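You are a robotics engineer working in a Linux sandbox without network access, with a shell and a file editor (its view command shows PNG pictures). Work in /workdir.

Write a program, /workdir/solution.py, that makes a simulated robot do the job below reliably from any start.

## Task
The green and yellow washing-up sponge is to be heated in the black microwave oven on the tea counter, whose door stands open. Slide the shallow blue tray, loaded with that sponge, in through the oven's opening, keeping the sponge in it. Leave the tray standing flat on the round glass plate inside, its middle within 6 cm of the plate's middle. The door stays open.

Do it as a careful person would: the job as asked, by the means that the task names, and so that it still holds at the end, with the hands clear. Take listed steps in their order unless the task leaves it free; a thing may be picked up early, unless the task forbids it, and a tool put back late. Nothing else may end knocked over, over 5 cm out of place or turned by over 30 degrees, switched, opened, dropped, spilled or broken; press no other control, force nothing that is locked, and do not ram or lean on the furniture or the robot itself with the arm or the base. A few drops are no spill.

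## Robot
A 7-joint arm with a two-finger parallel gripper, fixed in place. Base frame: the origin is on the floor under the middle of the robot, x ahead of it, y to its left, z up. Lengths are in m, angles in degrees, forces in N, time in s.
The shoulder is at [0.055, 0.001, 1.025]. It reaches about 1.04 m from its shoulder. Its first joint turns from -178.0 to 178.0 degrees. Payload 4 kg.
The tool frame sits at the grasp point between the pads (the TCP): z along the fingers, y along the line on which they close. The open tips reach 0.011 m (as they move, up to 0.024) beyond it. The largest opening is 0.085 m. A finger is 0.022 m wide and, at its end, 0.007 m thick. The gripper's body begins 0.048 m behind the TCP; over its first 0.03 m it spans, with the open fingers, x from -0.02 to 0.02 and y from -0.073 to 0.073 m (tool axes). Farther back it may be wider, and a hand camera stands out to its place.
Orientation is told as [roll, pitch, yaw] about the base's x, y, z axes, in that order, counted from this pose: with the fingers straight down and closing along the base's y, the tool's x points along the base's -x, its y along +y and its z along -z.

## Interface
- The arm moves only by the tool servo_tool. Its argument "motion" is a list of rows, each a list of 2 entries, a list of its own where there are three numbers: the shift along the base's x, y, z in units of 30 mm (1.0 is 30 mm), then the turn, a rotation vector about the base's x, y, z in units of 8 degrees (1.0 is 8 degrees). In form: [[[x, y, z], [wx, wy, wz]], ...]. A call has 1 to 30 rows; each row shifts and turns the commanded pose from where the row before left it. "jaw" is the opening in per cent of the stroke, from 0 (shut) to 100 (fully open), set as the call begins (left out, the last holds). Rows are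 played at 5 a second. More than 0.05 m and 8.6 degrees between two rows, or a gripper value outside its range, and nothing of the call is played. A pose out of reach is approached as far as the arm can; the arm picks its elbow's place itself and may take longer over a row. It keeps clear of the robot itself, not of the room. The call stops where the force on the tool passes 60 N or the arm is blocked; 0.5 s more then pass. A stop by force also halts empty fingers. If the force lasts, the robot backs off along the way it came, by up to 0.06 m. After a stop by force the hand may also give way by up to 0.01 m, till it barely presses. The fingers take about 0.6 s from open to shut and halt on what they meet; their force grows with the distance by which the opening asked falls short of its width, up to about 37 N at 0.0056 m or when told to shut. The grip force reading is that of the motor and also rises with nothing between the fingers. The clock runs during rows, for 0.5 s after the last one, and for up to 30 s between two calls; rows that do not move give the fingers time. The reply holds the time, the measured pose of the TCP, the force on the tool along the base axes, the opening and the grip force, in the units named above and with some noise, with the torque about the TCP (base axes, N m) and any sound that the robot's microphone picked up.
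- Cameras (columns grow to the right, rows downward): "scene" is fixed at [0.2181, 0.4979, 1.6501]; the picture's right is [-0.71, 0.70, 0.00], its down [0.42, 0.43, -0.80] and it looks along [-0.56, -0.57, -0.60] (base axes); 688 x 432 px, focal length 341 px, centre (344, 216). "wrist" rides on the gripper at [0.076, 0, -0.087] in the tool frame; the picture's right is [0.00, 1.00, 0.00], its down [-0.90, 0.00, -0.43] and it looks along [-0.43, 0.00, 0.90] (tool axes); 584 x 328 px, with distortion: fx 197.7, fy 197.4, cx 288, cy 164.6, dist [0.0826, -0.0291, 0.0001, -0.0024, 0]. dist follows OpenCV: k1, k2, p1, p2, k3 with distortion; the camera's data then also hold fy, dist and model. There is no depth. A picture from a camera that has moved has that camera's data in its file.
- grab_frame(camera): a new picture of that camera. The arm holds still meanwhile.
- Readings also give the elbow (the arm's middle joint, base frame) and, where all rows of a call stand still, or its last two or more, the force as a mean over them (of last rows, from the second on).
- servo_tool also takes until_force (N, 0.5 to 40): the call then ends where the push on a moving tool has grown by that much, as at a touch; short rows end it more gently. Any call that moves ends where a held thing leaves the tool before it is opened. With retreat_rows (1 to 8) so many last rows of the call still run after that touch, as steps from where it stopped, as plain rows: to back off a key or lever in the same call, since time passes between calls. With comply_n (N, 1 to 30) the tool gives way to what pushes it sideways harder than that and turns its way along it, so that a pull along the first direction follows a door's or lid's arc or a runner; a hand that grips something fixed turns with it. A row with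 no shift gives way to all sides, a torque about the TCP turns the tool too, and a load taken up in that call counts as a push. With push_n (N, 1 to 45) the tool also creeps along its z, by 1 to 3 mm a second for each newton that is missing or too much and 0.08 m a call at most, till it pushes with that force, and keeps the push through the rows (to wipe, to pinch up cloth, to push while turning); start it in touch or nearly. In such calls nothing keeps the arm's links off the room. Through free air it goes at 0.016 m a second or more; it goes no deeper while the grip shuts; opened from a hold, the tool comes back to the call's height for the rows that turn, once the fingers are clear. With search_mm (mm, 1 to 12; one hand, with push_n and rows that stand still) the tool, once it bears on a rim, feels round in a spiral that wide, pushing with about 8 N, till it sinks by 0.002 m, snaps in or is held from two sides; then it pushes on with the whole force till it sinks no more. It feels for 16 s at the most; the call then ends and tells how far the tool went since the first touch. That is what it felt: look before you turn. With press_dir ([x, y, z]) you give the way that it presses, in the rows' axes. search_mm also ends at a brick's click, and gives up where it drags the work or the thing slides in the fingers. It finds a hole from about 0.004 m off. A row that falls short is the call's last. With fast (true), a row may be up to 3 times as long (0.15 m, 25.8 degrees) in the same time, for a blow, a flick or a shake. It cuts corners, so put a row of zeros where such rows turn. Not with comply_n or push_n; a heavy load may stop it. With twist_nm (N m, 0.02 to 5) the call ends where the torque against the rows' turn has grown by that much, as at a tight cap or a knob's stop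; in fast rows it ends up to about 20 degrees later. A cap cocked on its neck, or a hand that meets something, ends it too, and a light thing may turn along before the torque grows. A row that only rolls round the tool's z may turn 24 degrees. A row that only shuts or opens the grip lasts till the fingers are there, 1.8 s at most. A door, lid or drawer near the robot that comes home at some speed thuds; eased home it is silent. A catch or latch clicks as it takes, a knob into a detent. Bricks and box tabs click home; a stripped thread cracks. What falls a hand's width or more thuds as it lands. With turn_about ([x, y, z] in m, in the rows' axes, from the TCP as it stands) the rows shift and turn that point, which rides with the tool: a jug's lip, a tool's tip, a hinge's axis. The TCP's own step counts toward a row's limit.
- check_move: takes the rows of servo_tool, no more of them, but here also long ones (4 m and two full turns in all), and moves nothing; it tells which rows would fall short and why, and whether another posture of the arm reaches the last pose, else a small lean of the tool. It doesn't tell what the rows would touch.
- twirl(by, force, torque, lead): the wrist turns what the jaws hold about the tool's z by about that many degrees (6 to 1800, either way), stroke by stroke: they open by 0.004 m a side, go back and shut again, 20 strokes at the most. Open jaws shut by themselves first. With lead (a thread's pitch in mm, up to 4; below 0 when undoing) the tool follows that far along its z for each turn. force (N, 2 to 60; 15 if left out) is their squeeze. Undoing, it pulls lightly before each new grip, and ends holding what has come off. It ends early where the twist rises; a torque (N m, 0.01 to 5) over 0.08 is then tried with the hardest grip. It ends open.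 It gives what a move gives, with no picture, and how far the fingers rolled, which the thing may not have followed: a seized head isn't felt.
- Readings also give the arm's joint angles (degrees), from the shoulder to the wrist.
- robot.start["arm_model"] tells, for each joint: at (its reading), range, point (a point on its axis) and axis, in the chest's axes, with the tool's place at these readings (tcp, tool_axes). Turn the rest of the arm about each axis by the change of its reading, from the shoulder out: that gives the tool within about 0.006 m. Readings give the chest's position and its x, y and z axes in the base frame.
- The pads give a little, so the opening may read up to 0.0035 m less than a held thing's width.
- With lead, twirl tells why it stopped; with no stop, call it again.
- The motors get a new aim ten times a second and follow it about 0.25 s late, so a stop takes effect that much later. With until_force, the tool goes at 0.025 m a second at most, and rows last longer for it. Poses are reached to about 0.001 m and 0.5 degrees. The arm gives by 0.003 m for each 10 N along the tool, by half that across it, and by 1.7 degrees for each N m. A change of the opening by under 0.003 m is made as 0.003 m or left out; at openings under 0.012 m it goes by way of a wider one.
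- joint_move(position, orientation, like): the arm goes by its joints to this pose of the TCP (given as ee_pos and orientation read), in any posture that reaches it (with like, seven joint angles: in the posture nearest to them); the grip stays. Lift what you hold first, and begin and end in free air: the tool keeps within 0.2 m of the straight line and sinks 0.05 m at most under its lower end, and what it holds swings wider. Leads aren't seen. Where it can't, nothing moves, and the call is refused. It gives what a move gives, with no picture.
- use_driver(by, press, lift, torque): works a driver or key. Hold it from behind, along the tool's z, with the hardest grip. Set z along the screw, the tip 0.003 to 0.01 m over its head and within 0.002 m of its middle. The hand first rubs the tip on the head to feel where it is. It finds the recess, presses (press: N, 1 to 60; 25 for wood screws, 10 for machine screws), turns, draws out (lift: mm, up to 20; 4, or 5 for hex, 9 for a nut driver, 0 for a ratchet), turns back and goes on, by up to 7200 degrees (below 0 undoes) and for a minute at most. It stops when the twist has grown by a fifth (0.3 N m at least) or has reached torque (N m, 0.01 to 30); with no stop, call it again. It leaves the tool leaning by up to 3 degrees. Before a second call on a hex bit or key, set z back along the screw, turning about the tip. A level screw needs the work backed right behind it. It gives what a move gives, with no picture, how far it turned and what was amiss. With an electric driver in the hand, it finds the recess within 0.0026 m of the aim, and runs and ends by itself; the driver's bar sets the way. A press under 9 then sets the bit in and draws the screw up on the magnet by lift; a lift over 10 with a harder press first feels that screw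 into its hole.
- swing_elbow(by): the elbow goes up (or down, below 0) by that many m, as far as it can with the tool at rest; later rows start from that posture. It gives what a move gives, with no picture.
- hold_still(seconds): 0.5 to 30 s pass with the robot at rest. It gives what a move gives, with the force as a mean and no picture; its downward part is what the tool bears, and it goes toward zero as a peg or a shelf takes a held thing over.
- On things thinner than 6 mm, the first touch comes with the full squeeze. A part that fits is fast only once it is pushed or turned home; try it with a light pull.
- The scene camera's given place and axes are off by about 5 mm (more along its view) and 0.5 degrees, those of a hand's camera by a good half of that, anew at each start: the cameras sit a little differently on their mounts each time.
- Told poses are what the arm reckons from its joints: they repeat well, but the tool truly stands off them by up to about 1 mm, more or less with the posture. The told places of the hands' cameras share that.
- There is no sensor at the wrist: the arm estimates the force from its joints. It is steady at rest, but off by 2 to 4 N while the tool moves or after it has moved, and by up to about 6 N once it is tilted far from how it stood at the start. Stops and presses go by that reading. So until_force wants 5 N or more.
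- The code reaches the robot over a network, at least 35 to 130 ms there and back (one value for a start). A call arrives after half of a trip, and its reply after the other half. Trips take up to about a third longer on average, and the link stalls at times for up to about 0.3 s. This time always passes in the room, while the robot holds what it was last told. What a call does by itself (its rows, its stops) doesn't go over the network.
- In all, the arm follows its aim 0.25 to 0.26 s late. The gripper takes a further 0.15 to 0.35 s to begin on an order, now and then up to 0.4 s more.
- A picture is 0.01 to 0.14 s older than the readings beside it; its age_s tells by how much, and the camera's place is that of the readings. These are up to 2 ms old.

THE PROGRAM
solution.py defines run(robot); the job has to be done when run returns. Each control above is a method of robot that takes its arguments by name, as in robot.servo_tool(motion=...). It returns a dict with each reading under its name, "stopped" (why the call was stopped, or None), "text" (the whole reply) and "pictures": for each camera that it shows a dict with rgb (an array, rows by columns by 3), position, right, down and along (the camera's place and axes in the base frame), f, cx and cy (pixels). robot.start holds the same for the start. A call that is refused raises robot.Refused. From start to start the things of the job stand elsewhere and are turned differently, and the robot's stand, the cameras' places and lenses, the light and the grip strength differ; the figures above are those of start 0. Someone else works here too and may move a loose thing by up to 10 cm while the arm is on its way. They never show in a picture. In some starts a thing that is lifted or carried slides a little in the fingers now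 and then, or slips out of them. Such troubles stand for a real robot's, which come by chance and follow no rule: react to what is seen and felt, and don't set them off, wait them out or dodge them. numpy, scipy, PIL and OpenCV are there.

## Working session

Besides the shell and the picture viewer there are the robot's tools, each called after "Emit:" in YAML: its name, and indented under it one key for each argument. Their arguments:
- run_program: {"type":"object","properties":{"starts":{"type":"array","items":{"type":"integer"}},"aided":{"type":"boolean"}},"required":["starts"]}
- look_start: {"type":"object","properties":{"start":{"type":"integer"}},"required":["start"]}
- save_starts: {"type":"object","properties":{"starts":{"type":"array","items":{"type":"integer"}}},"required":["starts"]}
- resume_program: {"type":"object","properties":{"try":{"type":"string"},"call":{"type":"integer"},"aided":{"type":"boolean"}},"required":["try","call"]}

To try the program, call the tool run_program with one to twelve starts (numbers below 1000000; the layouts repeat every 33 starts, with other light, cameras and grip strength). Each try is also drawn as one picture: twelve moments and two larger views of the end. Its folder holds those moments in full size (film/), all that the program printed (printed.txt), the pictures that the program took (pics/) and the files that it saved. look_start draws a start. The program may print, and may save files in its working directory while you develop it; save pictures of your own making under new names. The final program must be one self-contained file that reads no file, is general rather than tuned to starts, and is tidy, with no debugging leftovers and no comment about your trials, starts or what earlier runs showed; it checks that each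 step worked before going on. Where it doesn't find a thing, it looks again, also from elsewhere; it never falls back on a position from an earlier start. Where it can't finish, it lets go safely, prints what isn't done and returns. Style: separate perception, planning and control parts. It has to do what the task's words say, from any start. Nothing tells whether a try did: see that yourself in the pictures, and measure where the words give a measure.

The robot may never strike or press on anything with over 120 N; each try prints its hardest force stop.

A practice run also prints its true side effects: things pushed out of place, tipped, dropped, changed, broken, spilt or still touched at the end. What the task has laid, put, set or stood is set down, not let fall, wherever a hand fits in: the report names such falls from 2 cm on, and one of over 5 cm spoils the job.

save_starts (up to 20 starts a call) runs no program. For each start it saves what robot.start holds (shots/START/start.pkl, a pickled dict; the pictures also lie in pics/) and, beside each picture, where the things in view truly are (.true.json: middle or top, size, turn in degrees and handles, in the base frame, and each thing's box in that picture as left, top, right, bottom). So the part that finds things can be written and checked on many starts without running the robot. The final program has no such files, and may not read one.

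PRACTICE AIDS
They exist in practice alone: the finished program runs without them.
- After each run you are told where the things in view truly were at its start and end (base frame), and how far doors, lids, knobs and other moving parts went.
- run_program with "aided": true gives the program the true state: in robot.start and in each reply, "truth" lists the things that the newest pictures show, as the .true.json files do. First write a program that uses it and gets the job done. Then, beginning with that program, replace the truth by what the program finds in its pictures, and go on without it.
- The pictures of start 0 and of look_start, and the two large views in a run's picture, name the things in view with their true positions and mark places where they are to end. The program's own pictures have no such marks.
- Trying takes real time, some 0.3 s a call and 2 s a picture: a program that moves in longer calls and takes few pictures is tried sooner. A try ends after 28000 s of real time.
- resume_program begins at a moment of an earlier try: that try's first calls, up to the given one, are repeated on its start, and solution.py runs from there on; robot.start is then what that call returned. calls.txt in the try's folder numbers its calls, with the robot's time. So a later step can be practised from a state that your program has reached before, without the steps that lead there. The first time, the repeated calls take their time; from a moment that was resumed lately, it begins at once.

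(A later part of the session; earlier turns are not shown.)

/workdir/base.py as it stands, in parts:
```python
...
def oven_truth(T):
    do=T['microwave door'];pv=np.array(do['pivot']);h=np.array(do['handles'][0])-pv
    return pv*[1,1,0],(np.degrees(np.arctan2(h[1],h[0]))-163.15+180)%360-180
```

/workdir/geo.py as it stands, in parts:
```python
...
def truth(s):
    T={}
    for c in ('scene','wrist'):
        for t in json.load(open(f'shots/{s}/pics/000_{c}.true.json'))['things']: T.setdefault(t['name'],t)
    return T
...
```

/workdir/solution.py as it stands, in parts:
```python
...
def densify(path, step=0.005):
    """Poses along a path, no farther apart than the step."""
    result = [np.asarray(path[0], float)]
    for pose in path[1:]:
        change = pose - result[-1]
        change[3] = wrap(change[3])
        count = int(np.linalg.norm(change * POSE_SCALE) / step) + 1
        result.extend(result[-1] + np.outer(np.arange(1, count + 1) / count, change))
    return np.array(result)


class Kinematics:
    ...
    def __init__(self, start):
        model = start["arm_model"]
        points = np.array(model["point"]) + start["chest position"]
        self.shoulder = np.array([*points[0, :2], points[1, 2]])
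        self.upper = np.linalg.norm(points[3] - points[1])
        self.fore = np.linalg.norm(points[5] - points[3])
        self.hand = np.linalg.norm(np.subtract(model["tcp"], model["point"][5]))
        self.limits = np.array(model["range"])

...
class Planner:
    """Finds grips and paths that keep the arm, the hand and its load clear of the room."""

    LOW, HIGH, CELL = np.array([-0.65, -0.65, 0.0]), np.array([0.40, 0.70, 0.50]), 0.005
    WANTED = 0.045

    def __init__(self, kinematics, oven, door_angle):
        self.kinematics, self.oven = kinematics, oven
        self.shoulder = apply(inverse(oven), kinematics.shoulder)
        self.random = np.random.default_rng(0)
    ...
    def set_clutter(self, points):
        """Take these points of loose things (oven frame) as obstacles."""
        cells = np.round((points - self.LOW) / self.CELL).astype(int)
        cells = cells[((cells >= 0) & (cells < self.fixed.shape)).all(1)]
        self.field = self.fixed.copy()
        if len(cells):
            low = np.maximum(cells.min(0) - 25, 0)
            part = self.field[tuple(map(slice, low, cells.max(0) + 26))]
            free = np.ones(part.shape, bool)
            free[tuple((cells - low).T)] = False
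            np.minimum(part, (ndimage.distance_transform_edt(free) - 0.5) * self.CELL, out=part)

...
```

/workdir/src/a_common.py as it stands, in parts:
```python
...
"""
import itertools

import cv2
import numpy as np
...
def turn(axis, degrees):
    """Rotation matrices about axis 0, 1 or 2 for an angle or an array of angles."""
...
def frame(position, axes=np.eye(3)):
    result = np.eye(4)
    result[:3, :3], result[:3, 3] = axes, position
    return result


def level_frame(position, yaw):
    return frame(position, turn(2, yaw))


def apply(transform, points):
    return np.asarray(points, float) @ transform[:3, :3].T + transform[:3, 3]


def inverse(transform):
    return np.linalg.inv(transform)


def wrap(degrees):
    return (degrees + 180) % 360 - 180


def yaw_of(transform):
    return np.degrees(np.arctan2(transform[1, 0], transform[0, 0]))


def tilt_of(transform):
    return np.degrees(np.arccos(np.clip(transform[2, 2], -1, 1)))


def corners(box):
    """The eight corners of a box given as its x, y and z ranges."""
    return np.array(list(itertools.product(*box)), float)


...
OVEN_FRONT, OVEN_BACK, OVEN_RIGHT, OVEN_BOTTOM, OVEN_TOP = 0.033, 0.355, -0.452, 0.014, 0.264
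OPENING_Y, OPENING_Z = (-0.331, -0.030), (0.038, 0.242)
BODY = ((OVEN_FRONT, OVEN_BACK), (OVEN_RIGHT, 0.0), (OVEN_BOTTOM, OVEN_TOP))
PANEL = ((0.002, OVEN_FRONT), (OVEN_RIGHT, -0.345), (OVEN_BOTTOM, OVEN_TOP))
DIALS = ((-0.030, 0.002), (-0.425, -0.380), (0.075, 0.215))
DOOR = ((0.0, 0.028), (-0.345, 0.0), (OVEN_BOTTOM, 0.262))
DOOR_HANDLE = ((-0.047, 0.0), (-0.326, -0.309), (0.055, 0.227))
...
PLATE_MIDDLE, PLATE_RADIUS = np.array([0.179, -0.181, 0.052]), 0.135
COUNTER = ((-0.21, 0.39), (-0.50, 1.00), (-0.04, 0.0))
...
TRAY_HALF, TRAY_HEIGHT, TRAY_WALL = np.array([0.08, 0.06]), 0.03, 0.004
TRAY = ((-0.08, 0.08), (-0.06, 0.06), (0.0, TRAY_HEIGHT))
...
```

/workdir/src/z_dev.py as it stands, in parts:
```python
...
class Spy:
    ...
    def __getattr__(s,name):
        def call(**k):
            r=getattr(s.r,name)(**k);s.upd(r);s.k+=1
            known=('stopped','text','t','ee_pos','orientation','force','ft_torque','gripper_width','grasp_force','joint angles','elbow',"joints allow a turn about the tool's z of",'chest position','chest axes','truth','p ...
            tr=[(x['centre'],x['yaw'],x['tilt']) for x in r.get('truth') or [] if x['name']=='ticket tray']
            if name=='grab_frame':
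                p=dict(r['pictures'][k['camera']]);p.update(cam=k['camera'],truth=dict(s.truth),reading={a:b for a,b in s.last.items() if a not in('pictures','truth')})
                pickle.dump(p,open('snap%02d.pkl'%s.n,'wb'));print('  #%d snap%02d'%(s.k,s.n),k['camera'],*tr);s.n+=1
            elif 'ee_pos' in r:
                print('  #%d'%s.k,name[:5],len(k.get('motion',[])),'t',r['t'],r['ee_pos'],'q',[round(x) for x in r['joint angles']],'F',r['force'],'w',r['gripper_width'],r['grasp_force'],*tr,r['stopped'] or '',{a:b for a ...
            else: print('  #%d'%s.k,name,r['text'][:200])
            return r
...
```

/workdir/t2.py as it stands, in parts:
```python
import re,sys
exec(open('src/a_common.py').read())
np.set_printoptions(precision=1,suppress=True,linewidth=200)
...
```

View /workdir/v/a.jpg

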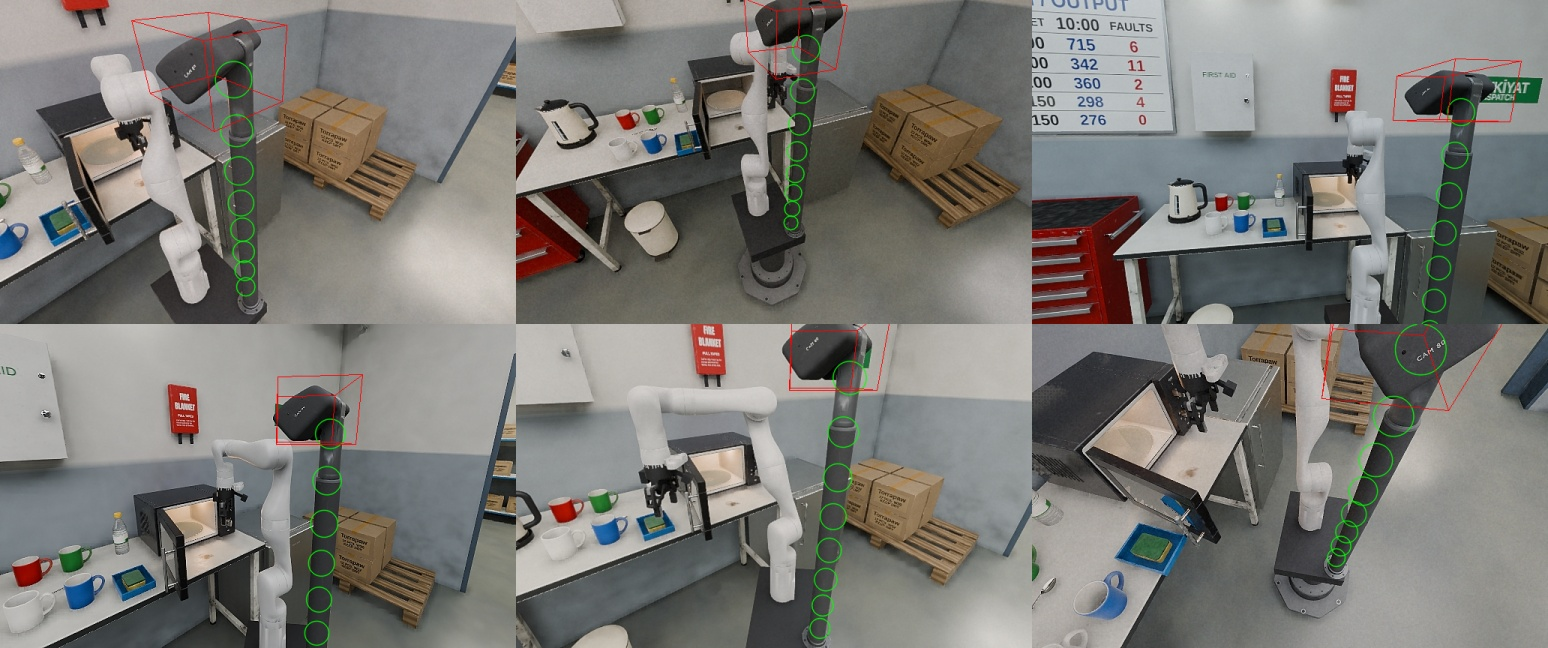

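```bash
cd /workdir; python3 - <<'E'
s=open('src/a_common.py').read()
s=s.replace("import itertools\n","import itertools\nfrom dataclasses import dataclass\n")
open('src/a_common.py','w').write(s)
E
cat > src/c_plan.py <<'E'


# ======================================================================================
# Planning. A "pose" is (x, y, z, heading, dip, roll) of the tool in the oven frame.
# ======================================================================================

LEVEL_TOOL = np.array([[0.0, 0, 1], [0, -1, 0], [1, 0, 0]])  # fingers along x, camera on top
POSE_SCALE = np.array([1, 1, 1, 0.003, 0.003, 0.003])  # metres that a degree is worth
LOW_DIP = 26.0  # lets the fingers clear the tray's near wall and the camera the oven's roof
HOVER = 0.035  # from a grip up to where the fingers are clear of the tray
OVERHEAD = OVEN_TOP + 0.10  # from this height on the hand is in free air


def mirrored(balls):
    return np.array(sorted({(x, s * y, z, r) for x, y, z, r in balls for s in (1, -1)}))


# Balls (x, y, z, radius) that cover the nearly shut hand (tool frame) and the tray (its frame).
HAND_BALLS = mirrored([
    (0, 0.007, 0.013, 0.013), (0, 0.008, -0.005, 0.014), (0, 0.020, -0.028, 0.021),
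    (0, 0.035, -0.050, 0.021), (0, 0.048, -0.068, 0.020), (0, 0, -0.075, 0.030),
    (0, 0.010, -0.100, 0.038), (0, 0, -0.130, 0.040), (0, 0, -0.160, 0.041),
    (0, 0, -0.190, 0.041), (0, 0, -0.220, 0.041), (0, 0, -0.250, 0.045), (0, 0, -0.280, 0.052),
    (-0.043, 0, -0.090, 0.016), (-0.043, 0, -0.106, 0.016),
    (0.079, 0, -0.099, 0.021), (0.060, 0, -0.150, 0.020), (0.060, 0.030, -0.150, 0.020)])
TRAY_BALLS = np.array(
    [(x, y, 0.015, 0.015) for x in np.linspace(-0.066, 0.066, 5)
     for y in np.linspace(-0.046, 0.046, 4)] + [(*point, 0.0) for point in corners(TRAY)])
# The camera mast of the robot's stand, in the base frame.
MAST_AXIS, MAST_RADIUS = np.array([-0.06, 0.18]), 0.028
MAST_HEAD = ((-0.08, 0.05), (0.10, 0.26), (1.48, 1.59))


def pose_axes(poses):
    poses = np.asarray(poses, float)
    return turn(2, poses[..., 3]) @ turn(0, poses[..., 5]) @ turn(1, poses[..., 4]) @ LEVEL_TOOL


def pose_frame(pose):
    return frame(pose[:3], pose_axes(pose))


def frame_pose(tool):
    heading, roll, dip = Rotation.from_matrix(tool[:3, :3] @ LEVEL_TOOL.T).as_euler("ZXY", True)
    return np.array([*tool[:3, 3], heading, dip, roll])


def shifted(pose, ahead=0.0, up=0.0):
    return pose + np.r_[turn(2, pose[3]) @ [ahead, 0, up], 0, 0, 0]


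def holding(tray, held):
    """The pose that brings a tray to the given frame; "held" is its frame in the tool's."""
    return frame_pose(tray @ inverse(held))


def densify(path, step=0.007):
    """Poses along a path, no farther apart than the step."""
    result = [np.asarray(path[0], float)]
    for pose in path[1:]:
        change = pose - result[-1]
        change[3] = wrap(change[3])
        count = int(np.linalg.norm(change * POSE_SCALE) / step) + 1
        result.extend(result[-1] + np.outer(np.arange(1, count + 1) / count, change))
    return np.array(result)


def box_distance(x, y, z, box):
    gaps = [np.maximum(low - value, value - high) for value, (low, high) in zip((x, y, z), box)]
    outside = np.sqrt(sum(np.maximum(gap, 0) ** 2 for gap in gaps))
    return outside + np.minimum(np.maximum(np.maximum(gaps[0], gaps[1]), gaps[2]), 0)


class Kinematics:
    """The arm as a ball shoulder, an elbow and a ball wrist, in the base frame."""

    AXES = ((2, 1), (1, 1), (2, -1), (1, 1), (2, -1), (1, 1), (2, -1))

    def __init__(self, start):
        model = start["arm_model"]
        points = np.array([*model["point"], model["tcp"]]) + start["chest position"]
        self.shoulder = np.array([*points[0, :2], points[1, 2]])
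        self.upper, self.fore, self.hand = np.linalg.norm(np.diff(points[1::2], axis=0), axis=1)
        self.limits = np.array(model["range"])

    def chain(self, joints):
        """A point on each joint's axis followed by the TCP, the joints' axes, the tool's axes."""
        lengths = (0, 0, self.upper, 0, self.fore, 0, self.hand)
        points, axes, link = [self.shoulder + 0 * joints[..., :3]], [], np.eye(3)
        for index, ((axis, sign), length) in enumerate(zip(self.AXES, lengths)):
            link = link @ turn(axis, sign * joints[..., index])
            axes.append(sign * link[..., axis])
            points.append(points[-1] + length * link[..., 2])
        return np.stack(points, -2), np.stack(axes, -2), link * [-1, -1, 1]

    def tool(self, joints):
        points, _, axes = self.chain(joints)
        return frame(points[-1], axes)

    def solve(self, position, axes, bend, swivel):
        """Joint angles for a sign of the wrist's bend and a swivel of the elbow from the top."""
        def ball_joint(matrix, sign):
            return [np.arctan2(sign * matrix[..., 1, 2], sign * matrix[..., 0, 2]),
                    sign * np.arccos(np.clip(matrix[..., 2, 2], -1, 1)),
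                    np.arctan2(sign * matrix[..., 2, 1], -sign * matrix[..., 2, 0])]

        x, y, z = np.moveaxis(position - self.hand * axes[..., 2] - self.shoulder, -1, 0)
        excess = x * x + y * y + z * z - self.upper ** 2 - self.fore ** 2
        fold = np.arccos(np.clip(excess / (2 * self.upper * self.fore), -1, 1))
        bearing, slope, lift = np.degrees([
            np.arctan2(y, x), np.arctan2(np.hypot(x, y), z),
            np.arctan2(self.fore * np.sin(fold), self.upper + self.fore * np.cos(fold))])
        upper = turn(2, bearing) @ turn(1, slope) @ turn(2, swivel) @ turn(1, -lift)
        wrist = np.swapaxes(upper @ turn(1, np.degrees(fold)), -1, -2) @ axes * [-1, -1, 1]
        angles = ball_joint(upper, np.where(slope < lift, -1, 1)) + [fold] + ball_joint(wrist, bend)
        return np.degrees(np.stack(angles, -1)) * [sign for _, sign in self.AXES]

    def track(self, joints, positions, axes):
        """The joint angles along a run of tool poses, moved least, as the robot moves them."""
        joints = joints + np.zeros(positions.shape[:-2] + (7,))
        result = []
        for step in range(positions.shape[-2]):
            points, pivots, tool = self.chain(joints)
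            levers = points[..., -1:, :] - points[..., :-1, :]
            rates = np.concatenate([np.cross(pivots, levers), pivots], -1)
            twist = axes[..., step, :, :] @ np.swapaxes(tool, -1, -2)
            twist = (twist - np.swapaxes(twist, -1, -2))[..., (2, 0, 1), (1, 2, 0)] / 2
            error = np.concatenate([positions[..., step, :] - points[..., -1, :], twist], -1)
            gram = np.swapaxes(rates, -1, -2) @ rates + 1e-4 * np.eye(6)
            joints = joints + np.degrees(rates @ np.linalg.solve(gram, error[..., None]))[..., 0]
            result.append(joints)
        return np.stack(result, -2)

    def link_balls(self, joints):
        """Centres and radii of balls that cover the upper arm, elbow, forearm and wrist."""
        points, pivots, _ = self.chain(joints)
        elbow, wrist = points[..., 3, :], points[..., 5, :]
        balls = [(elbow + share * (self.shoulder - elbow), 0.055) for share in (0.2, 0.35, 0.5)]
        balls += [(elbow + side * pivots[..., 3, :], 0.058) for side in (-0.03, 0.03)]
        balls += [(elbow + share * (wrist - elbow), radius) for share, radius in (
            (0.2, 0.062), (0.37, 0.053), (0.53, 0.047), (0.68, 0.047), (0.83, 0.054))]
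        balls += [(wrist + side * pivots[..., 5, :], 0.045) for side in (-0.025, 0.025)]
        centres, radii = zip(*balls)
        return np.stack(centres, -2), np.array(radii)

    def joint_room(self, joints):
        """How far the joints are from their ends, as a length."""
        spare = np.minimum(joints - self.limits[:, 0], self.limits[:, 1] - joints)
        return np.minimum((spare * [2, 2, 2, 4, 1.5, 3, 1.5]).min(-1), joints[..., 3] - 6) / 1000


@dataclass(frozen=True)
class Grip:
    """A pinch of the left (side 1) or right (-1) wall, seen so many quarter turns from x."""
    quarter: int
    side: int
    dip: float
    along: float

    def pose(self, tray):
        heading = wrap(yaw_of(tray) + 90 * self.quarter)
        across = self.side * (TRAY_HALF[1 - self.quarter % 2] - TRAY_WALL / 2)
        dip = np.radians(self.dip)
        height = 0.011 + 0.024 * np.sin(dip) + 0.011 * abs(np.cos(dip))
        position = tray[:3, 3] + turn(2, heading) @ [self.along, across, height]
        return np.array([*position, heading, self.dip, 0.0])


LOW_GRIPS = [Grip(quarter, side, LOW_DIP, 0.054 - TRAY_HALF[quarter % 2])
             for quarter in range(4) for side in (1, -1)]
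STEEP_GRIPS = [Grip(quarter, side, dip, along) for quarter in range(4) for side in (1, -1)
               for dip in (38, 50, 62, 75, 88, 100, 115) for along in (-0.02, 0.0, 0.025)]


@dataclass
class Transfer:
    """One lift of the tray: into the oven, or to a place on the counter for a new grip."""
    grip: Grip
    posture: np.ndarray  # joint angles at the top of the descent
    descent: list
    carry: list
    yaw: float  # of the tray, where it is set down
    place: np.ndarray = None


def entry_places(yaw):
    """Frames of the tray from before the opening down and in, to just over the plate."""
    nose = apply(level_frame([0, 0, 0], yaw), corners(TRAY))[:, 0].max()
    x, y, z = PLATE_MIDDLE
    places = [(OVEN_FRONT - nose - 0.015, z + 0.10), (0.02, z + 0.04), (0.07, z + 0.013),
              (x - 0.02, z + 0.011)]
    lag = max(TRAY_HALF[0] - nose, 0)
    return [level_frame([depth - lag, y, height], yaw) for depth, height in places]


class Planner:
    """Finds grips and paths that keep the arm, the hand and its load clear of the room."""

    LOW, HIGH, CELL = np.array([-0.65, -0.65, 0.0]), np.array([0.40, 0.70, 0.50]), 0.005
    WANTED, AMPLE, LEAST = 0.045, 0.017, 0.007  # room to the nearest obstacle

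    def __init__(self, kinematics, oven, door_angle):
        self.kinematics, self.oven = kinematics, oven
        self.shoulder = apply(inverse(oven), kinematics.shoulder)
        self.random = np.random.default_rng(0)
        x, y, z = np.ix_(*(np.arange(low, high, self.CELL).astype(np.float32)
                           for low, high in zip(self.LOW, self.HIGH)))
        depth, width, _ = BODY
        boxes = [PANEL, DIALS, (depth, width, (-0.1, OPENING_Z[0])),
                 (depth, width, (OPENING_Z[1], OVEN_TOP)),
                 (depth, (OVEN_RIGHT, OPENING_Y[0]), (0, OVEN_TOP)),
                 (depth, (OPENING_Y[1], 0), (0, OVEN_TOP)),
                 ((OVEN_BACK - 0.035, OVEN_BACK), width, (0, OVEN_TOP)),
                 ((PLATE_MIDDLE[0] - PLATE_RADIUS, OVEN_BACK), width, (0, PLATE_MIDDLE[2]))]
        cos, sin, _ = turn(2, door_angle)[:, 0].astype(np.float32)
        swung = (cos * x - sin * y, sin * x + cos * y, z)
        self.fixed = np.minimum(box_distance(*swung, DOOR), box_distance(*swung, DOOR_HANDLE))
        for box in boxes:
            self.fixed = np.minimum(self.fixed, box_distance(x, y, z, np.float32(box)))
        self.field = self.fixed

    # ---- room

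    def set_clutter(self, points):
        """Take these points of loose things (oven frame) as obstacles."""
        cells = np.round((points - self.LOW) / self.CELL).astype(int)
        cells = cells[((cells >= 0) & (cells < self.fixed.shape)).all(1)]
        self.field = self.fixed.copy()
        if len(cells):
            low = np.maximum(cells.min(0) - 22, 0)
            part = self.field[tuple(map(slice, low, cells.max(0) + 23))]
            free = np.ones(part.shape, bool)
            free[tuple((cells - low).T)] = False
            np.minimum(part, ndimage.distance_transform_edt(free) * self.CELL, out=part)

    def distance(self, points):
        cells = np.moveaxis((points - self.LOW) / self.CELL, -1, 0)
        return ndimage.map_coordinates(self.field, cells, order=1, mode="nearest")

    def in_base(self, poses):
        return apply(self.oven, poses[..., :3]), self.oven[:3, :3] @ pose_axes(poses)

    def rooms(self, poses, joints, held=None):
        """The room of the hand, the arm, the joints and a held tray, along the last axis."""
        axes = np.swapaxes(pose_axes(poses), -1, -2)
        hand, radii = poses[..., None, :3] + HAND_BALLS[:, :3] @ axes, HAND_BALLS[:, 3]
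        parts = [self.distance(hand) - radii, 3 * (hand[..., 2] - radii)]
        links, radii = self.kinematics.link_balls(joints)
        mast = np.minimum(np.linalg.norm(links[..., :2] - MAST_AXIS, axis=-1) - MAST_RADIUS,
                          box_distance(*np.moveaxis(links, -1, 0), MAST_HEAD))
        links = apply(inverse(self.oven), links)
        parts += [np.minimum(self.distance(links), links[..., 2]) - radii, mast - radii]
        if held is not None:
            load = poses[..., None, :3] + apply(held, TRAY_BALLS[:, :3]) @ axes
            radii = TRAY_BALLS[:, 3]
            parts.append(np.minimum(self.distance(load), load[..., 2] + 0.02) - radii)
        wrist = poses[..., :3] - self.kinematics.hand * axes[..., 2, :] - self.shoulder
        reach = self.kinematics.upper + self.kinematics.fore - np.linalg.norm(wrist, axis=-1)
        joint_room = np.minimum(self.kinematics.joint_room(joints), 2 * reach)
        return np.stack([part.min(-1) for part in parts] + [joint_room], -1)

    def rehearse(self, path, joints, held=None):
        """The least room along a path that begins at these joint angles, and the last angles."""
        poses = densify(path)
        joints = self.kinematics.track(joints, *self.in_base(poses))
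        return self.rooms(poses, joints, held).min(), joints[-1]

    def postures(self, poses, bend, swivels=(0, -15, 15, -30, 30, -50, 50)):
        """For each pose the roomiest joint angles with this bend of the wrist, and their room."""
        joints = np.array([self.kinematics.solve(*self.in_base(poses), bend, swivel)
                           for swivel in swivels])
        rooms = np.array([self.rooms(poses, angles) for angles in joints])
        strain = self.strain(rooms) + 0.01 * np.abs(swivels)[:, None]
        choice = strain.argmin(0), np.arange(len(poses))
        return joints[choice], rooms[choice].min(-1)

    def strain(self, rooms):
        lack = np.maximum(1 - rooms / self.WANTED, 0)
        return 30 * (lack * np.minimum(lack, 1.5) ** 3).sum(-1)

    def swing_room(self, joints, goal):
        """The least room while all joints turn evenly to the goal."""
        steps = np.linspace(joints, goal, 25)
        to_oven = inverse(self.oven)
        poses = np.array([frame_pose(to_oven @ self.kinematics.tool(step)) for step in steps])
        return self.rooms(poses, steps)[:, :3].min()

    # ---- paths

    def route(self, start, joints, goal=None, held=None, like=None):
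        """A short, roomy path and its least room. With no goal it leads up into free air."""
        end = np.r_[start[:2], max(OVERHEAD, start[2]), start[3:]] if goal is None else goal.copy()
        end[3] = start[3] + wrap(end[3] - start[3])
        best = [start, end]
        best_room = self.rehearse(best, joints, held)[0]
        enough = min(0.022, self.rooms(start, joints, held).min() - 0.002)
        if best_room >= enough:
            return best, best_room
        seeds = [] if like is None else [np.array([*like[1:-1], end])]
        across = goal is not None and start[1] * end[1] < 0
        for radial in (0.0, 0.5, 1.0):
            seed = start + np.outer([0, 0.1, 0.5, 0.9, 1, 1] if across else np.arange(1, 7) / 6,
                                    end - start)
            if across:
                seed[1:4, 2] = OVEN_TOP + 0.085
                seed[[0, 4], 2] = (seed[[0, 4], 2] + seed[2, 2]) / 2
            ease = radial * np.array([0, 0.7, 1, 0.7, 0.3, 0] if goal is not None
                                     else [0, 0.1, 0.3, 0.6, 0.9, 1])
            outward = seed[:, :2] - self.shoulder[:2]
            bearing = np.degrees(np.arctan2(outward[:, 1], outward[:, 0]))
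            seed[:, 3] += ease * np.clip(wrap(bearing - seed[:, 3]), -35, 35)
            seed[:, 4] -= ease * np.clip(seed[:, 4] - 45, 0, 40 if held is None else 20)
            seed[:, 0] -= ease * np.clip(seed[:, 0] + 0.12, 0, 0.1)
            seeds.append(seed)
        for seed in seeds:
            path = self.improve(start, joints, seed, goal is None, held)
            room = self.rehearse(path, joints, held)[0]
            if room > best_room:
                best, best_room = path, room
            if best_room >= min(enough, self.AMPLE):
                break
        return best, best_room

    def improve(self, start, joints, vias, free_end, held, count=60):
        """Cross-entropy search over the poses of a path."""
        spread = np.tile([0.025, 0.025, 0.025, 10, 6, 4], (len(vias), 1))
        spread[-1] *= np.array([1, 1, 0, 1, 1, 1]) * free_end
        shares = np.arange(1, 8)[:, None] / 7
        best = vias
        for _ in range(40):
            tries = vias + spread * self.random.standard_normal((count,) + vias.shape)
            tries[0], tries[1] = best, vias
            paths = np.concatenate([np.tile(start, (count, 1, 1)), tries], 1)
            legs = np.diff(paths, axis=1)
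            lengths = np.linalg.norm(legs * POSE_SCALE, axis=-1)
            poses = (paths[:, :-1, None] + shares * legs[:, :, None]).reshape(count, -1, 6)
            angles = self.kinematics.track(joints, *self.in_base(poses))
            strain = 1 + self.strain(self.rooms(poses, angles, held))
            if held is not None:
                axes = pose_axes(poses)
                tilt = np.degrees(np.arccos(np.clip(axes[..., 2, :] @ held[:3, 2], -1, 1)))
                overhang = COUNTER[0][0] + 0.09 - poses[..., 0] - axes[..., 0, :] @ held[:3, 3]
                strain += tilt / 5 + (tilt / 16) ** 4 + 40 * np.maximum(overhang, 0)
            weights = np.repeat(lengths + 0.03, len(shares), axis=1) / len(shares)
            travel = np.abs(np.diff(angles, axis=1)).max(-1)
            cost = ((weights * strain).sum(1) + 0.1 * strain[:, -1] + 2 * (lengths ** 2).sum(1)
                    + 1e-4 * (travel * np.minimum(travel, 30)).sum(1))
            elite = tries[np.argsort(cost)[:count // 6]]
            spread = 0.7 * spread + 0.3 * np.sqrt(((elite - vias) ** 2).mean(0))
            best, vias = elite[0], elite.mean(0)
        return [start, *best]

    def viewpoints(self, eye, target, joints, count=1500):
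        """Postures, best first, from which the hand camera sees the target from near the eye."""
        poses = self.random.uniform([-0.1, -0.1, -0.05, -30, 15, 0], [0.1, 0.1, 0.05, 100, 85, 0],
                                    (count, 6))
        poses[:, :3] *= self.random.uniform(0, 1.5, (count, 1))
        off = np.linalg.norm(poses[:, :3], axis=1)
        poses[:, :3] += eye
        poses[:, 2] = np.maximum(poses[:, 2], OVERHEAD)
        sight = np.einsum("ni,nij->nj", target - poses[:, :3], pose_axes(poses)) - HAND_CAMERA
        sight /= np.linalg.norm(sight, axis=1, keepdims=True)
        cost = (off / 0.04) ** 2 + (((sight - [-0.12, 0, 1]) / [0.1, 0.25, 0.1]) ** 2).sum(1)
        angles, costs = [], []
        for bend in (1, -1):
            postures, rooms = self.postures(poses, bend, (0, -25, 25))
            angles.extend(postures)
            costs.extend(cost + 3 * self.strain(rooms[:, None])
                         + np.abs(postures - joints).max(1) / 40)
        return [angles[index] for index in np.argsort(costs)[:6]]

    # ---- transfers

    def holds(self, grips, tray):
        """(room, grip, joint angles over the grip) of the grips that the arm can take."""
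        poses = np.array([grip.pose(tray) for grip in grips])
        result = []
        for bend in (-1, 1):
            for grip, pose, joints, room in zip(grips, poses, *self.postures(poses, bend)):
                if room >= self.LEAST:
                    room, joints = self.rehearse([pose, shifted(pose, up=HOVER)], joints)
                    result.append((room, grip, joints))
        return result

    def regrip_places(self):
        """Frames on the counter before the oven, and the room for a low grip at each."""
        places = [level_frame([x, y, 0], yaw) for x in (-0.11, -0.09, -0.075)
                  for y in np.arange(-0.29, -0.10, 0.03) for yaw in (-20, -10, 0, 10, 20, 30, 40)]
        own = [(self.distance(apply(place, TRAY_BALLS[:, :3])) - TRAY_BALLS[:, 3]).min()
               for place in places]
        rooms = [self.postures(np.array([grip.pose(place) for place in places]), -1, (0,))[1]
                 for grip in LOW_GRIPS[:2]]
        return places, np.minimum(own, np.max(rooms, 0))

    def regrip_place(self, grip, bend):
        places, rooms = self.regrip_places()
        places += [place @ level_frame([0, 0, 0], 180) for place in places]
        poses = np.array([grip.pose(place) for place in places])
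        rooms = np.minimum(np.tile(rooms, 2), self.postures(poses, bend, (0,))[1])
        awkward = np.abs(wrap(poses[:, 3] - 15)) / 30 + np.abs(poses[:, 1] + 0.18) / 0.1
        return places[np.argmax(np.minimum(rooms, 0.03) - 0.001 * awkward)]

    def complete(self, tray, grip, joints):
        """The whole transfer with this grip, and its least room."""
        held = inverse(pose_frame(grip.pose(tray))) @ tray
        hover = shifted(grip.pose(tray), up=HOVER)
        if grip.dip == LOW_DIP:
            place, yaw = None, -90.0 * grip.quarter
            ending = [holding(spot, held) for spot in entry_places(yaw)]
        else:
            place = self.regrip_place(grip, np.sign(joints[5]))
            yaw, ending = yaw_of(place), [shifted(grip.pose(place), up=HOVER), grip.pose(place)]
        carry, carry_room = self.route(hover, joints, ending[0], held)
        end_room = self.rehearse(ending, self.rehearse(carry, joints)[1], held)[0]
        if min(carry_room, end_room + 0.003) < self.LEAST:
            return None, 0.0
        ascent, ascent_room = self.route(hover, joints)
        posture = self.rehearse(ascent, joints)[1]
        transfer = Transfer(grip, posture, ascent[::-1], carry, yaw, place)
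        return transfer, min(carry_room, ascent_room)

    def transfers(self, tray):
        """Yield ways to move the tray: roomy ones first, and of those the direct ones first."""
        def merit(hold):
            room, grip, joints = hold
            wrist = np.abs(joints[[4, 6]]).max() / 90
            return min(room, 0.028) - 0.002 * (grip.quarter % 2 + grip.dip / 40 + wrist)

        tight = []
        for grips, tries in ((LOW_GRIPS, 3), (STEEP_GRIPS, 6)):
            for room, grip, joints in sorted(self.holds(grips, tray), key=merit)[::-1][:tries]:
                transfer, path_room = self.complete(tray, grip, joints)
                room = min(room, path_room + 0.002)
                if room >= self.AMPLE:
                    yield transfer
                elif room >= self.LEAST:
                    tight.append((room, transfer))
        for _, transfer in sorted(tight, key=lambda entry: -entry[0]):
            yield transfer
E
echo 'HAND_CAMERA = np.array([0.076, 0.0, -0.087])  # in the tool frame' >> src/a_common.py
cat > t1.py <<'E'
import time,pickle,sys
exec(open('src/a_common.py').read()+open('src/c_plan.py').read())
from geo import truth,oven_truth
for s in map(int,sys.argv[1:]):
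    T=truth(s);o,yaw=oven_truth(T);oven=level_frame(o+[0,0,.9],yaw)
    d=pickle.load(open(f'shots/{s}/start.pkl','rb'));K=Kinematics(d)
    t0=time.time();P=Planner(K,oven,100)
    tray=inverse(oven)@level_frame(np.array(T['ticket tray']['centre'])-[0,0,.015],yaw)
    m=tray[:3,3]+[.02,.169,0]
    pts=[m+[.039*np.cos(a),.039*np.sin(a),z] for a in np.arange(0,6.3,.1) for z in np.arange(0,.096,.005)]+[m+[0,y,z] for y in np.arange(-.077,0,.005) for z in np.arange(0.02,.09,.005)]
    P.set_clutter(np.array(pts));t1=time.time()
    tr=next(P.transfers(tray),None)
    if tr is None: print(s,'NONE',time.time()-t1);continue
    g=tr.grip.pose(tray);held=inverse(pose_frame(g))@tray
    r1,q=P.rehearse(tr.descent+[g,tr.descent[-1]],tr.posture);po=densify(tr.carry);Q=K.track(q,*P.in_base(po))
    print(s,tr.grip.quarter,tr.grip.side,tr.grip.dip,round(tr.grip.along,3),None if tr.place is None else (tr.place[:2,3],round(tr.yaw)),'desc %.3f'%r1,'carry',P.rooms(po,Q,held).min(0).round(3),'tilt %.0f'%max(tilt_of(pose_frame(p)@held) for p in po),q.round(),'%.0fs'%(time.time()-t1),flush=True)
E
export OMP_NUM_THREADS=1 OPENBLAS_NUM_THREADS=1; python3 t1.py $(seq 0 15) > v/o1 & python3 t1.py $(seq 16 32) > v/o2; wait; cat v/o1 v/o2
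```

```text
0 0 1 26.0 -0.026 None desc 0.028 carry [0.027 0.143 0.035 0.029 0.024 0.038] tilt 12 [-29.  28.   1. 131. -70. -54.  22.] 1s
1 0 1 26.0 -0.026 None desc 0.032 carry [0.026 0.143 0.095 0.02  0.024 0.026] tilt 0 [ 17.  28.   1. 131. -77. -57.  23.] 2s
2 0 1 26.0 -0.026 None desc 0.031 carry [0.031 0.143 0.086 0.02  0.033 0.046] tilt 0 [  8.  31.   1. 123. -70. -51.  27.] 1s
3 0 1 26.0 -0.026 None desc 0.020 carry [0.025 0.143 0.02  0.031 0.033 0.044] tilt 0 [  0.  52.  68. 121.  -2. -16. -53.] 1s
4 0 1 26.0 -0.026 None desc 0.028 carry [0.028 0.143 0.061 0.036 0.031 0.04 ] tilt 0 [-28.  33.   0. 118. -77. -53.  32.] 1s
5 NONE 25.263206958770752
6 0 1 26.0 -0.026 None desc 0.030 carry [0.03  0.143 0.072 0.034 0.033 0.036] tilt 0 [-25.  38.  -0. 106. -88. -56.  41.] 1s
7 0 1 62 -0.02 (array([-0.11, -0.23]), 20) desc 0.033 carry [0.029 0.144 0.095 0.034 0.03  0.047] tilt 0 [ 67.  28. -31.  95.  46.  47. -69.] 3s
8 0 1 26.0 -0.026 None desc 0.014 carry [0.014 0.143 0.05  0.038 0.009 0.05 ] tilt 0 [-34.  35.   0. 114. -79. -52.  34.] 17s
9 0 1 26.0 -0.026 None desc 0.030 carry [0.03  0.143 0.074 0.02  0.033 0.042] tilt 0 [ 20.  35.   0. 114. -80. -53.  35.] 1s
10 1 1 75 0.025 (array([-0.11, -0.23]), -20) desc 0.019 carry [0.032 0.139 0.053 0.037 0.024 0.025] tilt 15 [ 50.  56.   0.  32. -10.  81.  41.] 9s
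11 0 1 26.0 -0.026 None desc 0.031 carry [0.024 0.143 0.092 0.039 0.02  0.044] tilt 0 [-18.  38.  -0. 107. -95. -62.  40.] 1s
12 0 1 26.0 -0.026 None desc 0.029 carry [0.029 0.143 0.035 0.113 0.028 0.032] tilt 0 [  4.  70.  53.  51.  16.  51. -85.] 2s
13 0 1 26.0 -0.026 None desc 0.031 carry [0.023 0.143 0.057 0.035 0.021 0.036] tilt 0 [-22.  29.   0. 128. -79. -57.  25.] 1s
14 0 1 26.0 -0.026 None desc 0.032 carry [0.025 0.143 0.086 0.035 0.022 0.058] tilt 0 [-28.  30.   1. 127. -72. -54.  25.] 1s
15 0 1 26.0 -0.026 None desc 0.031 carry [0.018 0.143 0.074 0.019 0.021 0.043] tilt 1 [ 66.  34.   0. 116. -88. -58.  34.] 4s
16 0 1 26.0 -0.026 None desc 0.029 carry [0.022 0.143 0.09  0.043 0.022 0.065] tilt 0 [-11.  43.  -1.  94. -98. -61.  49.] 1s
17 0 1 26.0 -0.026 None desc 0.023 carry [0.026 0.143 0.024 0.03  0.032 0.029] tilt 1 [-37.  31.   1. 123. -66. -50.  26.] 1s
18 0 1 26.0 -0.026 None desc 0.030 carry [0.03  0.143 0.06  0.036 0.033 0.037] tilt 0 [-24.  35.   0. 112. -82. -54.  36.] 1s
19 0 1 26.0 -0.026 None desc 0.032 carry [0.028 0.143 0.072 0.051 0.026 0.057] tilt 0 [ -21.   46.   -1.   86. -101.  -63.   53.] 1s
20 0 1 26.0 -0.026 None desc 0.031 carry [0.024 0.143 0.09  0.036 0.021 0.055] tilt 0 [-25.  31.   0. 122. -78. -55.  29.] 1s
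21 0 1 26.0 -0.026 None desc 0.029 carry [0.029 0.143 0.07  0.035 0.032 0.039] tilt 0 [-19.  39.  -0. 104. -88. -55.  42.] 1s
22 0 1 26.0 -0.026 None desc 0.029 carry [0.029 0.143 0.084 0.019 0.033 0.036] tilt 0 [ 23.  34.   0. 116. -79. -53.  33.] 2s
23 0 1 26.0 -0.026 None desc 0.026 carry [0.026 0.143 0.04  0.034 0.032 0.039] tilt 0 [  -0.   58.   58.   91. -144.  -19.   81.] 3s
24 1 1 88 -0.02 (array([-0.11, -0.26]), -140) desc 0.028 carry [0.021 0.133 0.075 0.026 0.021 0.021] tilt 16 [ 91.  50. -19.  44.  13.  86.  31.] 13s
25 0 1 26.0 -0.026 None desc 0.032 carry [0.025 0.143 0.101 0.037 0.022 0.071] tilt 0 [-31.  33.   0. 117. -78. -53.  32.] 1s
26 0 1 26.0 -0.026 None desc 0.030 carry [0.03  0.143 0.1   0.02  0.032 0.04 ] tilt 1 [ 15.  36.   0. 111. -82. -53.  37.] 1s
27 0 1 62 -0.02 (array([-0.11, -0.29]), 30) desc 0.029 carry [0.027 0.144 0.084 0.035 0.03  0.031] tilt 0 [ 86.  37. -24.  78.  44.  57. -73.] 11s
28 0 1 26.0 -0.026 None desc 0.030 carry [0.03  0.143 0.071 0.036 0.033 0.056] tilt 0 [-34.  31.   1. 124. -65. -50.  25.] 1s
29 NONE 11.039316177368164
30 0 1 26.0 -0.026 None desc 0.029 carry [0.029 0.143 0.055 0.048 0.032 0.056] tilt 0 [ -13.   54.   -1.   68. -106.  -66.   64.] 2s
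31 0 1 26.0 -0.026 None desc 0.028 carry [0.028 0.143 0.035 0.038 0.033 0.045] tilt 0 [-19.  41.  22. 104. -90. -40.  41.] 1s
32 0 1 26.0 -0.026 None desc 0.028 carry [0.028 0.143 0.037 0.05  0.032 0.048] tilt 0 [  -5.   54.   35.   79.   54.   40. -111.] 1s
```

```bash
cd /workdir; cat > t3.py <<'E'
import time,pickle,sys
exec(open('src/a_common.py').read()+open('src/c_plan.py').read())
from geo import truth,oven_truth
np.set_printoptions(precision=3)
for s in map(int,sys.argv[1:]):
    T=truth(s);o,yaw=oven_truth(T);oven=level_frame(o+[0,0,.9],yaw)
    d=pickle.load(open(f'shots/{s}/start.pkl','rb'));K=Kinematics(d)
    t0=time.time();P=Planner(K,oven,100)
    tray=inverse(oven)@level_frame(np.array(T['ticket tray']['centre'])-[0,0,.015],yaw)
    m=tray[:3,3]+[.02,.169,0]
    pts=[m+[.039*np.cos(a),.039*np.sin(a),z] for a in np.arange(0,6.3,.1) for z in np.arange(0,.096,.005)]+[m+[0,y,z] for y in np.arange(-.077,0,.005) for z in np.arange(0.02,.09,.005)]
    P.set_clutter(np.array(pts));t1=time.time()
    print(s,tray[:3,3],P.shoulder)
    for room,grip,q in sorted(P.holds(LOW_GRIPS+STEEP_GRIPS,tray),key=lambda h:-h[0])[:10]:
        g=grip.pose(tray);held=inverse(pose_frame(g))@tray;pl=P.regrip_place(grip,np.sign(q[5]))
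        path,r=P.route(shifted(g,up=HOVER),q,shifted(grip.pose(pl),up=HOVER),held)
        po=densify(path);Q=K.track(q,*P.in_base(po))
        print('  %.3f'%room,*vars(grip).values(),q.round(),P.rooms(shifted(g,up=HOVER),q),'carry',P.rooms(po,Q,held).min(0),'tilt %.0f'%max(tilt_of(pose_frame(p)@held) for p in po),round(yaw_of(pl)))
E
export OMP_NUM_THREADS=1 OPENBLAS_NUM_THREADS=1; python3 t3.py 5 > v/o1 & python3 t3.py 29 8 > v/o2; wait; cat v/o1 v/o2
```

```text
5 [-0.042  0.122  0.   ] [-0.516 -0.46   0.125]
  0.017 1 1 75 0.025 [  83.   57.  -34.   34. -158.  -80. -153.] [0.03  0.139 0.052 0.059 0.025] carry [-0.054  0.139  0.052  0.049 -0.028 -0.13 ] tilt 0 -140
  0.017 1 1 75 0.025 [92. 55.  0. 34. -9. 79. 38.] [0.03  0.139 0.054 0.032 0.028] carry [-0.01   0.062  0.054  0.023  0.008  0.019] tilt 18 -140
  0.014 1 1 88 -0.02 [  88.   62.  -32.   20. -152.  -99. -150.] [0.017 0.133 0.052 0.044 0.014] carry [-0.001  0.133  0.051  0.022  0.007 -0.128] tilt 21 -140
  0.014 1 1 88 -0.02 [ 90.  61. -16.  20.  13.  98.  32.] [0.017 0.133 0.053 0.036 0.014] carry [-0.     0.081  0.053  0.025  0.008  0.014] tilt 20 -140
  -0.021 1 1 88 0.0 [  93.   67.  -15.    8. -166. -104. -147.] [ 0.037  0.133  0.031  0.028 -0.01 ] carry [-0.     0.11   0.014  0.02  -0.023 -0.117] tilt 24 -140
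  -0.021 1 1 88 0.0 [ 93.  67. -15.   8.  14. 104.  33.] [ 0.037  0.133  0.031  0.028 -0.01 ] carry [-0.     0.057  0.014  0.024  0.008 -0.024] tilt 23 -140
29 [-0.094  0.092  0.   ] [-0.534 -0.433  0.125]
  0.027 2 -1 115 0.025 [-30.  53.  -0.  42.  23.  75. 112.] [0.035 0.143 0.052 0.291 0.036] carry [0.029 0.143 0.052 0.143 0.001 0.027] tilt 10 -20
  0.025 2 -1 115 0.025 [ -36.   54.  -18.   42. -141.  -78.  -74.] [0.035 0.143 0.051 0.297 0.036] carry [0.029 0.143 0.051 0.16  0.001 0.028] tilt 12 -20
  0.023 1 1 88 0.025 [ -29.   55.   35.   37.  150.  -91. -136.] [0.023 0.133 0.065 0.295 0.031] carry [-0.     0.098  0.065  0.053  0.001 -0.08 ] tilt 23 -140
  0.023 1 1 88 0.025 [-38.  53.   0.  37.  -1.  88.  34.] [0.023 0.133 0.066 0.296 0.031] carry [0.023 0.133 0.066 0.173 0.001 0.021] tilt 22 -20
  0.023 0 1 62 -0.02 [ -30.   52.   -0.   45. -153.  -72.  109.] [0.031 0.144 0.049 0.289 0.033] carry [0.024 0.144 0.049 0.14  0.001 0.027] tilt 10 0
  0.023 0 1 62 -0.02 [-30.  52.  -0.  45.  27.  72. -71.] [0.031 0.144 0.049 0.289 0.039] carry [0.025 0.144 0.049 0.078 0.001 0.028] tilt 11 0
  0.019 0 1 75 -0.02 [ -38.   60.  -17.   25. -152.  -90.  117.] [0.03  0.139 0.046 0.31  0.019] carry [0.03  0.139 0.045 0.212 0.001 0.019] tilt 18 -20
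  0.019 0 1 75 -0.02 [-35.  59.  -0.  25.  13.  88. -59.] [0.03  0.139 0.046 0.307 0.019] carry [0.03  0.139 0.045 0.144 0.001 0.019] tilt 18 0
  0.015 0 1 62 0.0 [ -31.   54.   -0.   41. -154.  -73.  112.] [0.017 0.144 0.046 0.294 0.032] carry [0.015 0.144 0.046 0.141 0.001 0.027] tilt 12 0
  0.015 0 1 62 0.0 [-31.  54.  -0.  41.  26.  73. -68.] [0.017 0.144 0.046 0.294 0.035] carry [0.015 0.144 0.046 0.126 0.001 0.026] tilt 12 0
8 [-0.094  0.1    0.   ] [-0.6   -0.19   0.125]
  0.039 3 -1 62 -0.02 [ -47.   49.    0.   52.   19.  100. -137.] [0.044 0.144 0.07  0.29  0.046] carry [0.044 0.144 0.07  0.083 0.009 0.032] tilt 2 40
  0.038 3 -1 62 -0.02 [ -55.   49.  -19.   52. -149. -103.   36.] [0.044 0.144 0.062 0.293 0.038] carry [0.044 0.144 0.062 0.089 0.009 0.034] tilt 4 40
  0.038 1 1 115 0.0 [-50.  44.   0.  59.  18.  94.  44.] [0.048 0.143 0.087 0.28  0.053] carry [0.045 0.143 0.057 0.108 0.009 0.032] tilt 1 30
  0.038 1 1 115 0.025 [-48.  47.   0.  53.  17.  98.  43.] [0.049 0.143 0.076 0.287 0.047] carry [0.049 0.143 0.076 0.103 0.009 0.03 ] tilt 3 10
  0.036 1 1 115 0.0 [ -58.   45.  -20.   59. -151.  -98. -144.] [0.048 0.143 0.083 0.283 0.036] carry [0.045 0.143 0.059 0.124 0.009 0.034] tilt 3 30
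  0.036 1 1 115 0.025 [ -56.   48.  -19.   53. -151. -101. -144.] [0.049 0.143 0.07  0.29  0.036] carry [0.045 0.143 0.07  0.132 0.009 0.033] tilt 4 10
  0.033 2 -1 115 0.025 [ -66.   32.  -27.   86. -139.  -55.  -71.] [0.033 0.143 0.077 0.244 0.054] carry [0.024 0.143 0.077 0.083 0.009 0.025] tilt 19 40
  0.033 2 -1 115 0.025 [-50.  30.  -1.  86.  24.  49. 121.] [0.033 0.143 0.081 0.238 0.08 ] carry [0.028 0.12  0.081 0.064 0.009 0.033] tilt 19 40
  0.032 1 1 100 0.025 [ -73.   43.  -42.   66. -147.  -89. -150.] [0.05  0.137 0.094 0.274 0.038] carry [0.044 0.137 0.093 0.159 0.009 0.029] tilt 11 20
  0.032 1 1 100 0.025 [-53.  38.  -0.  66.   8.  82.  48.] [0.05  0.137 0.108 0.263 0.06 ] carry [0.043 0.137 0.108 0.125 0.009 0.031] tilt 10 10
```

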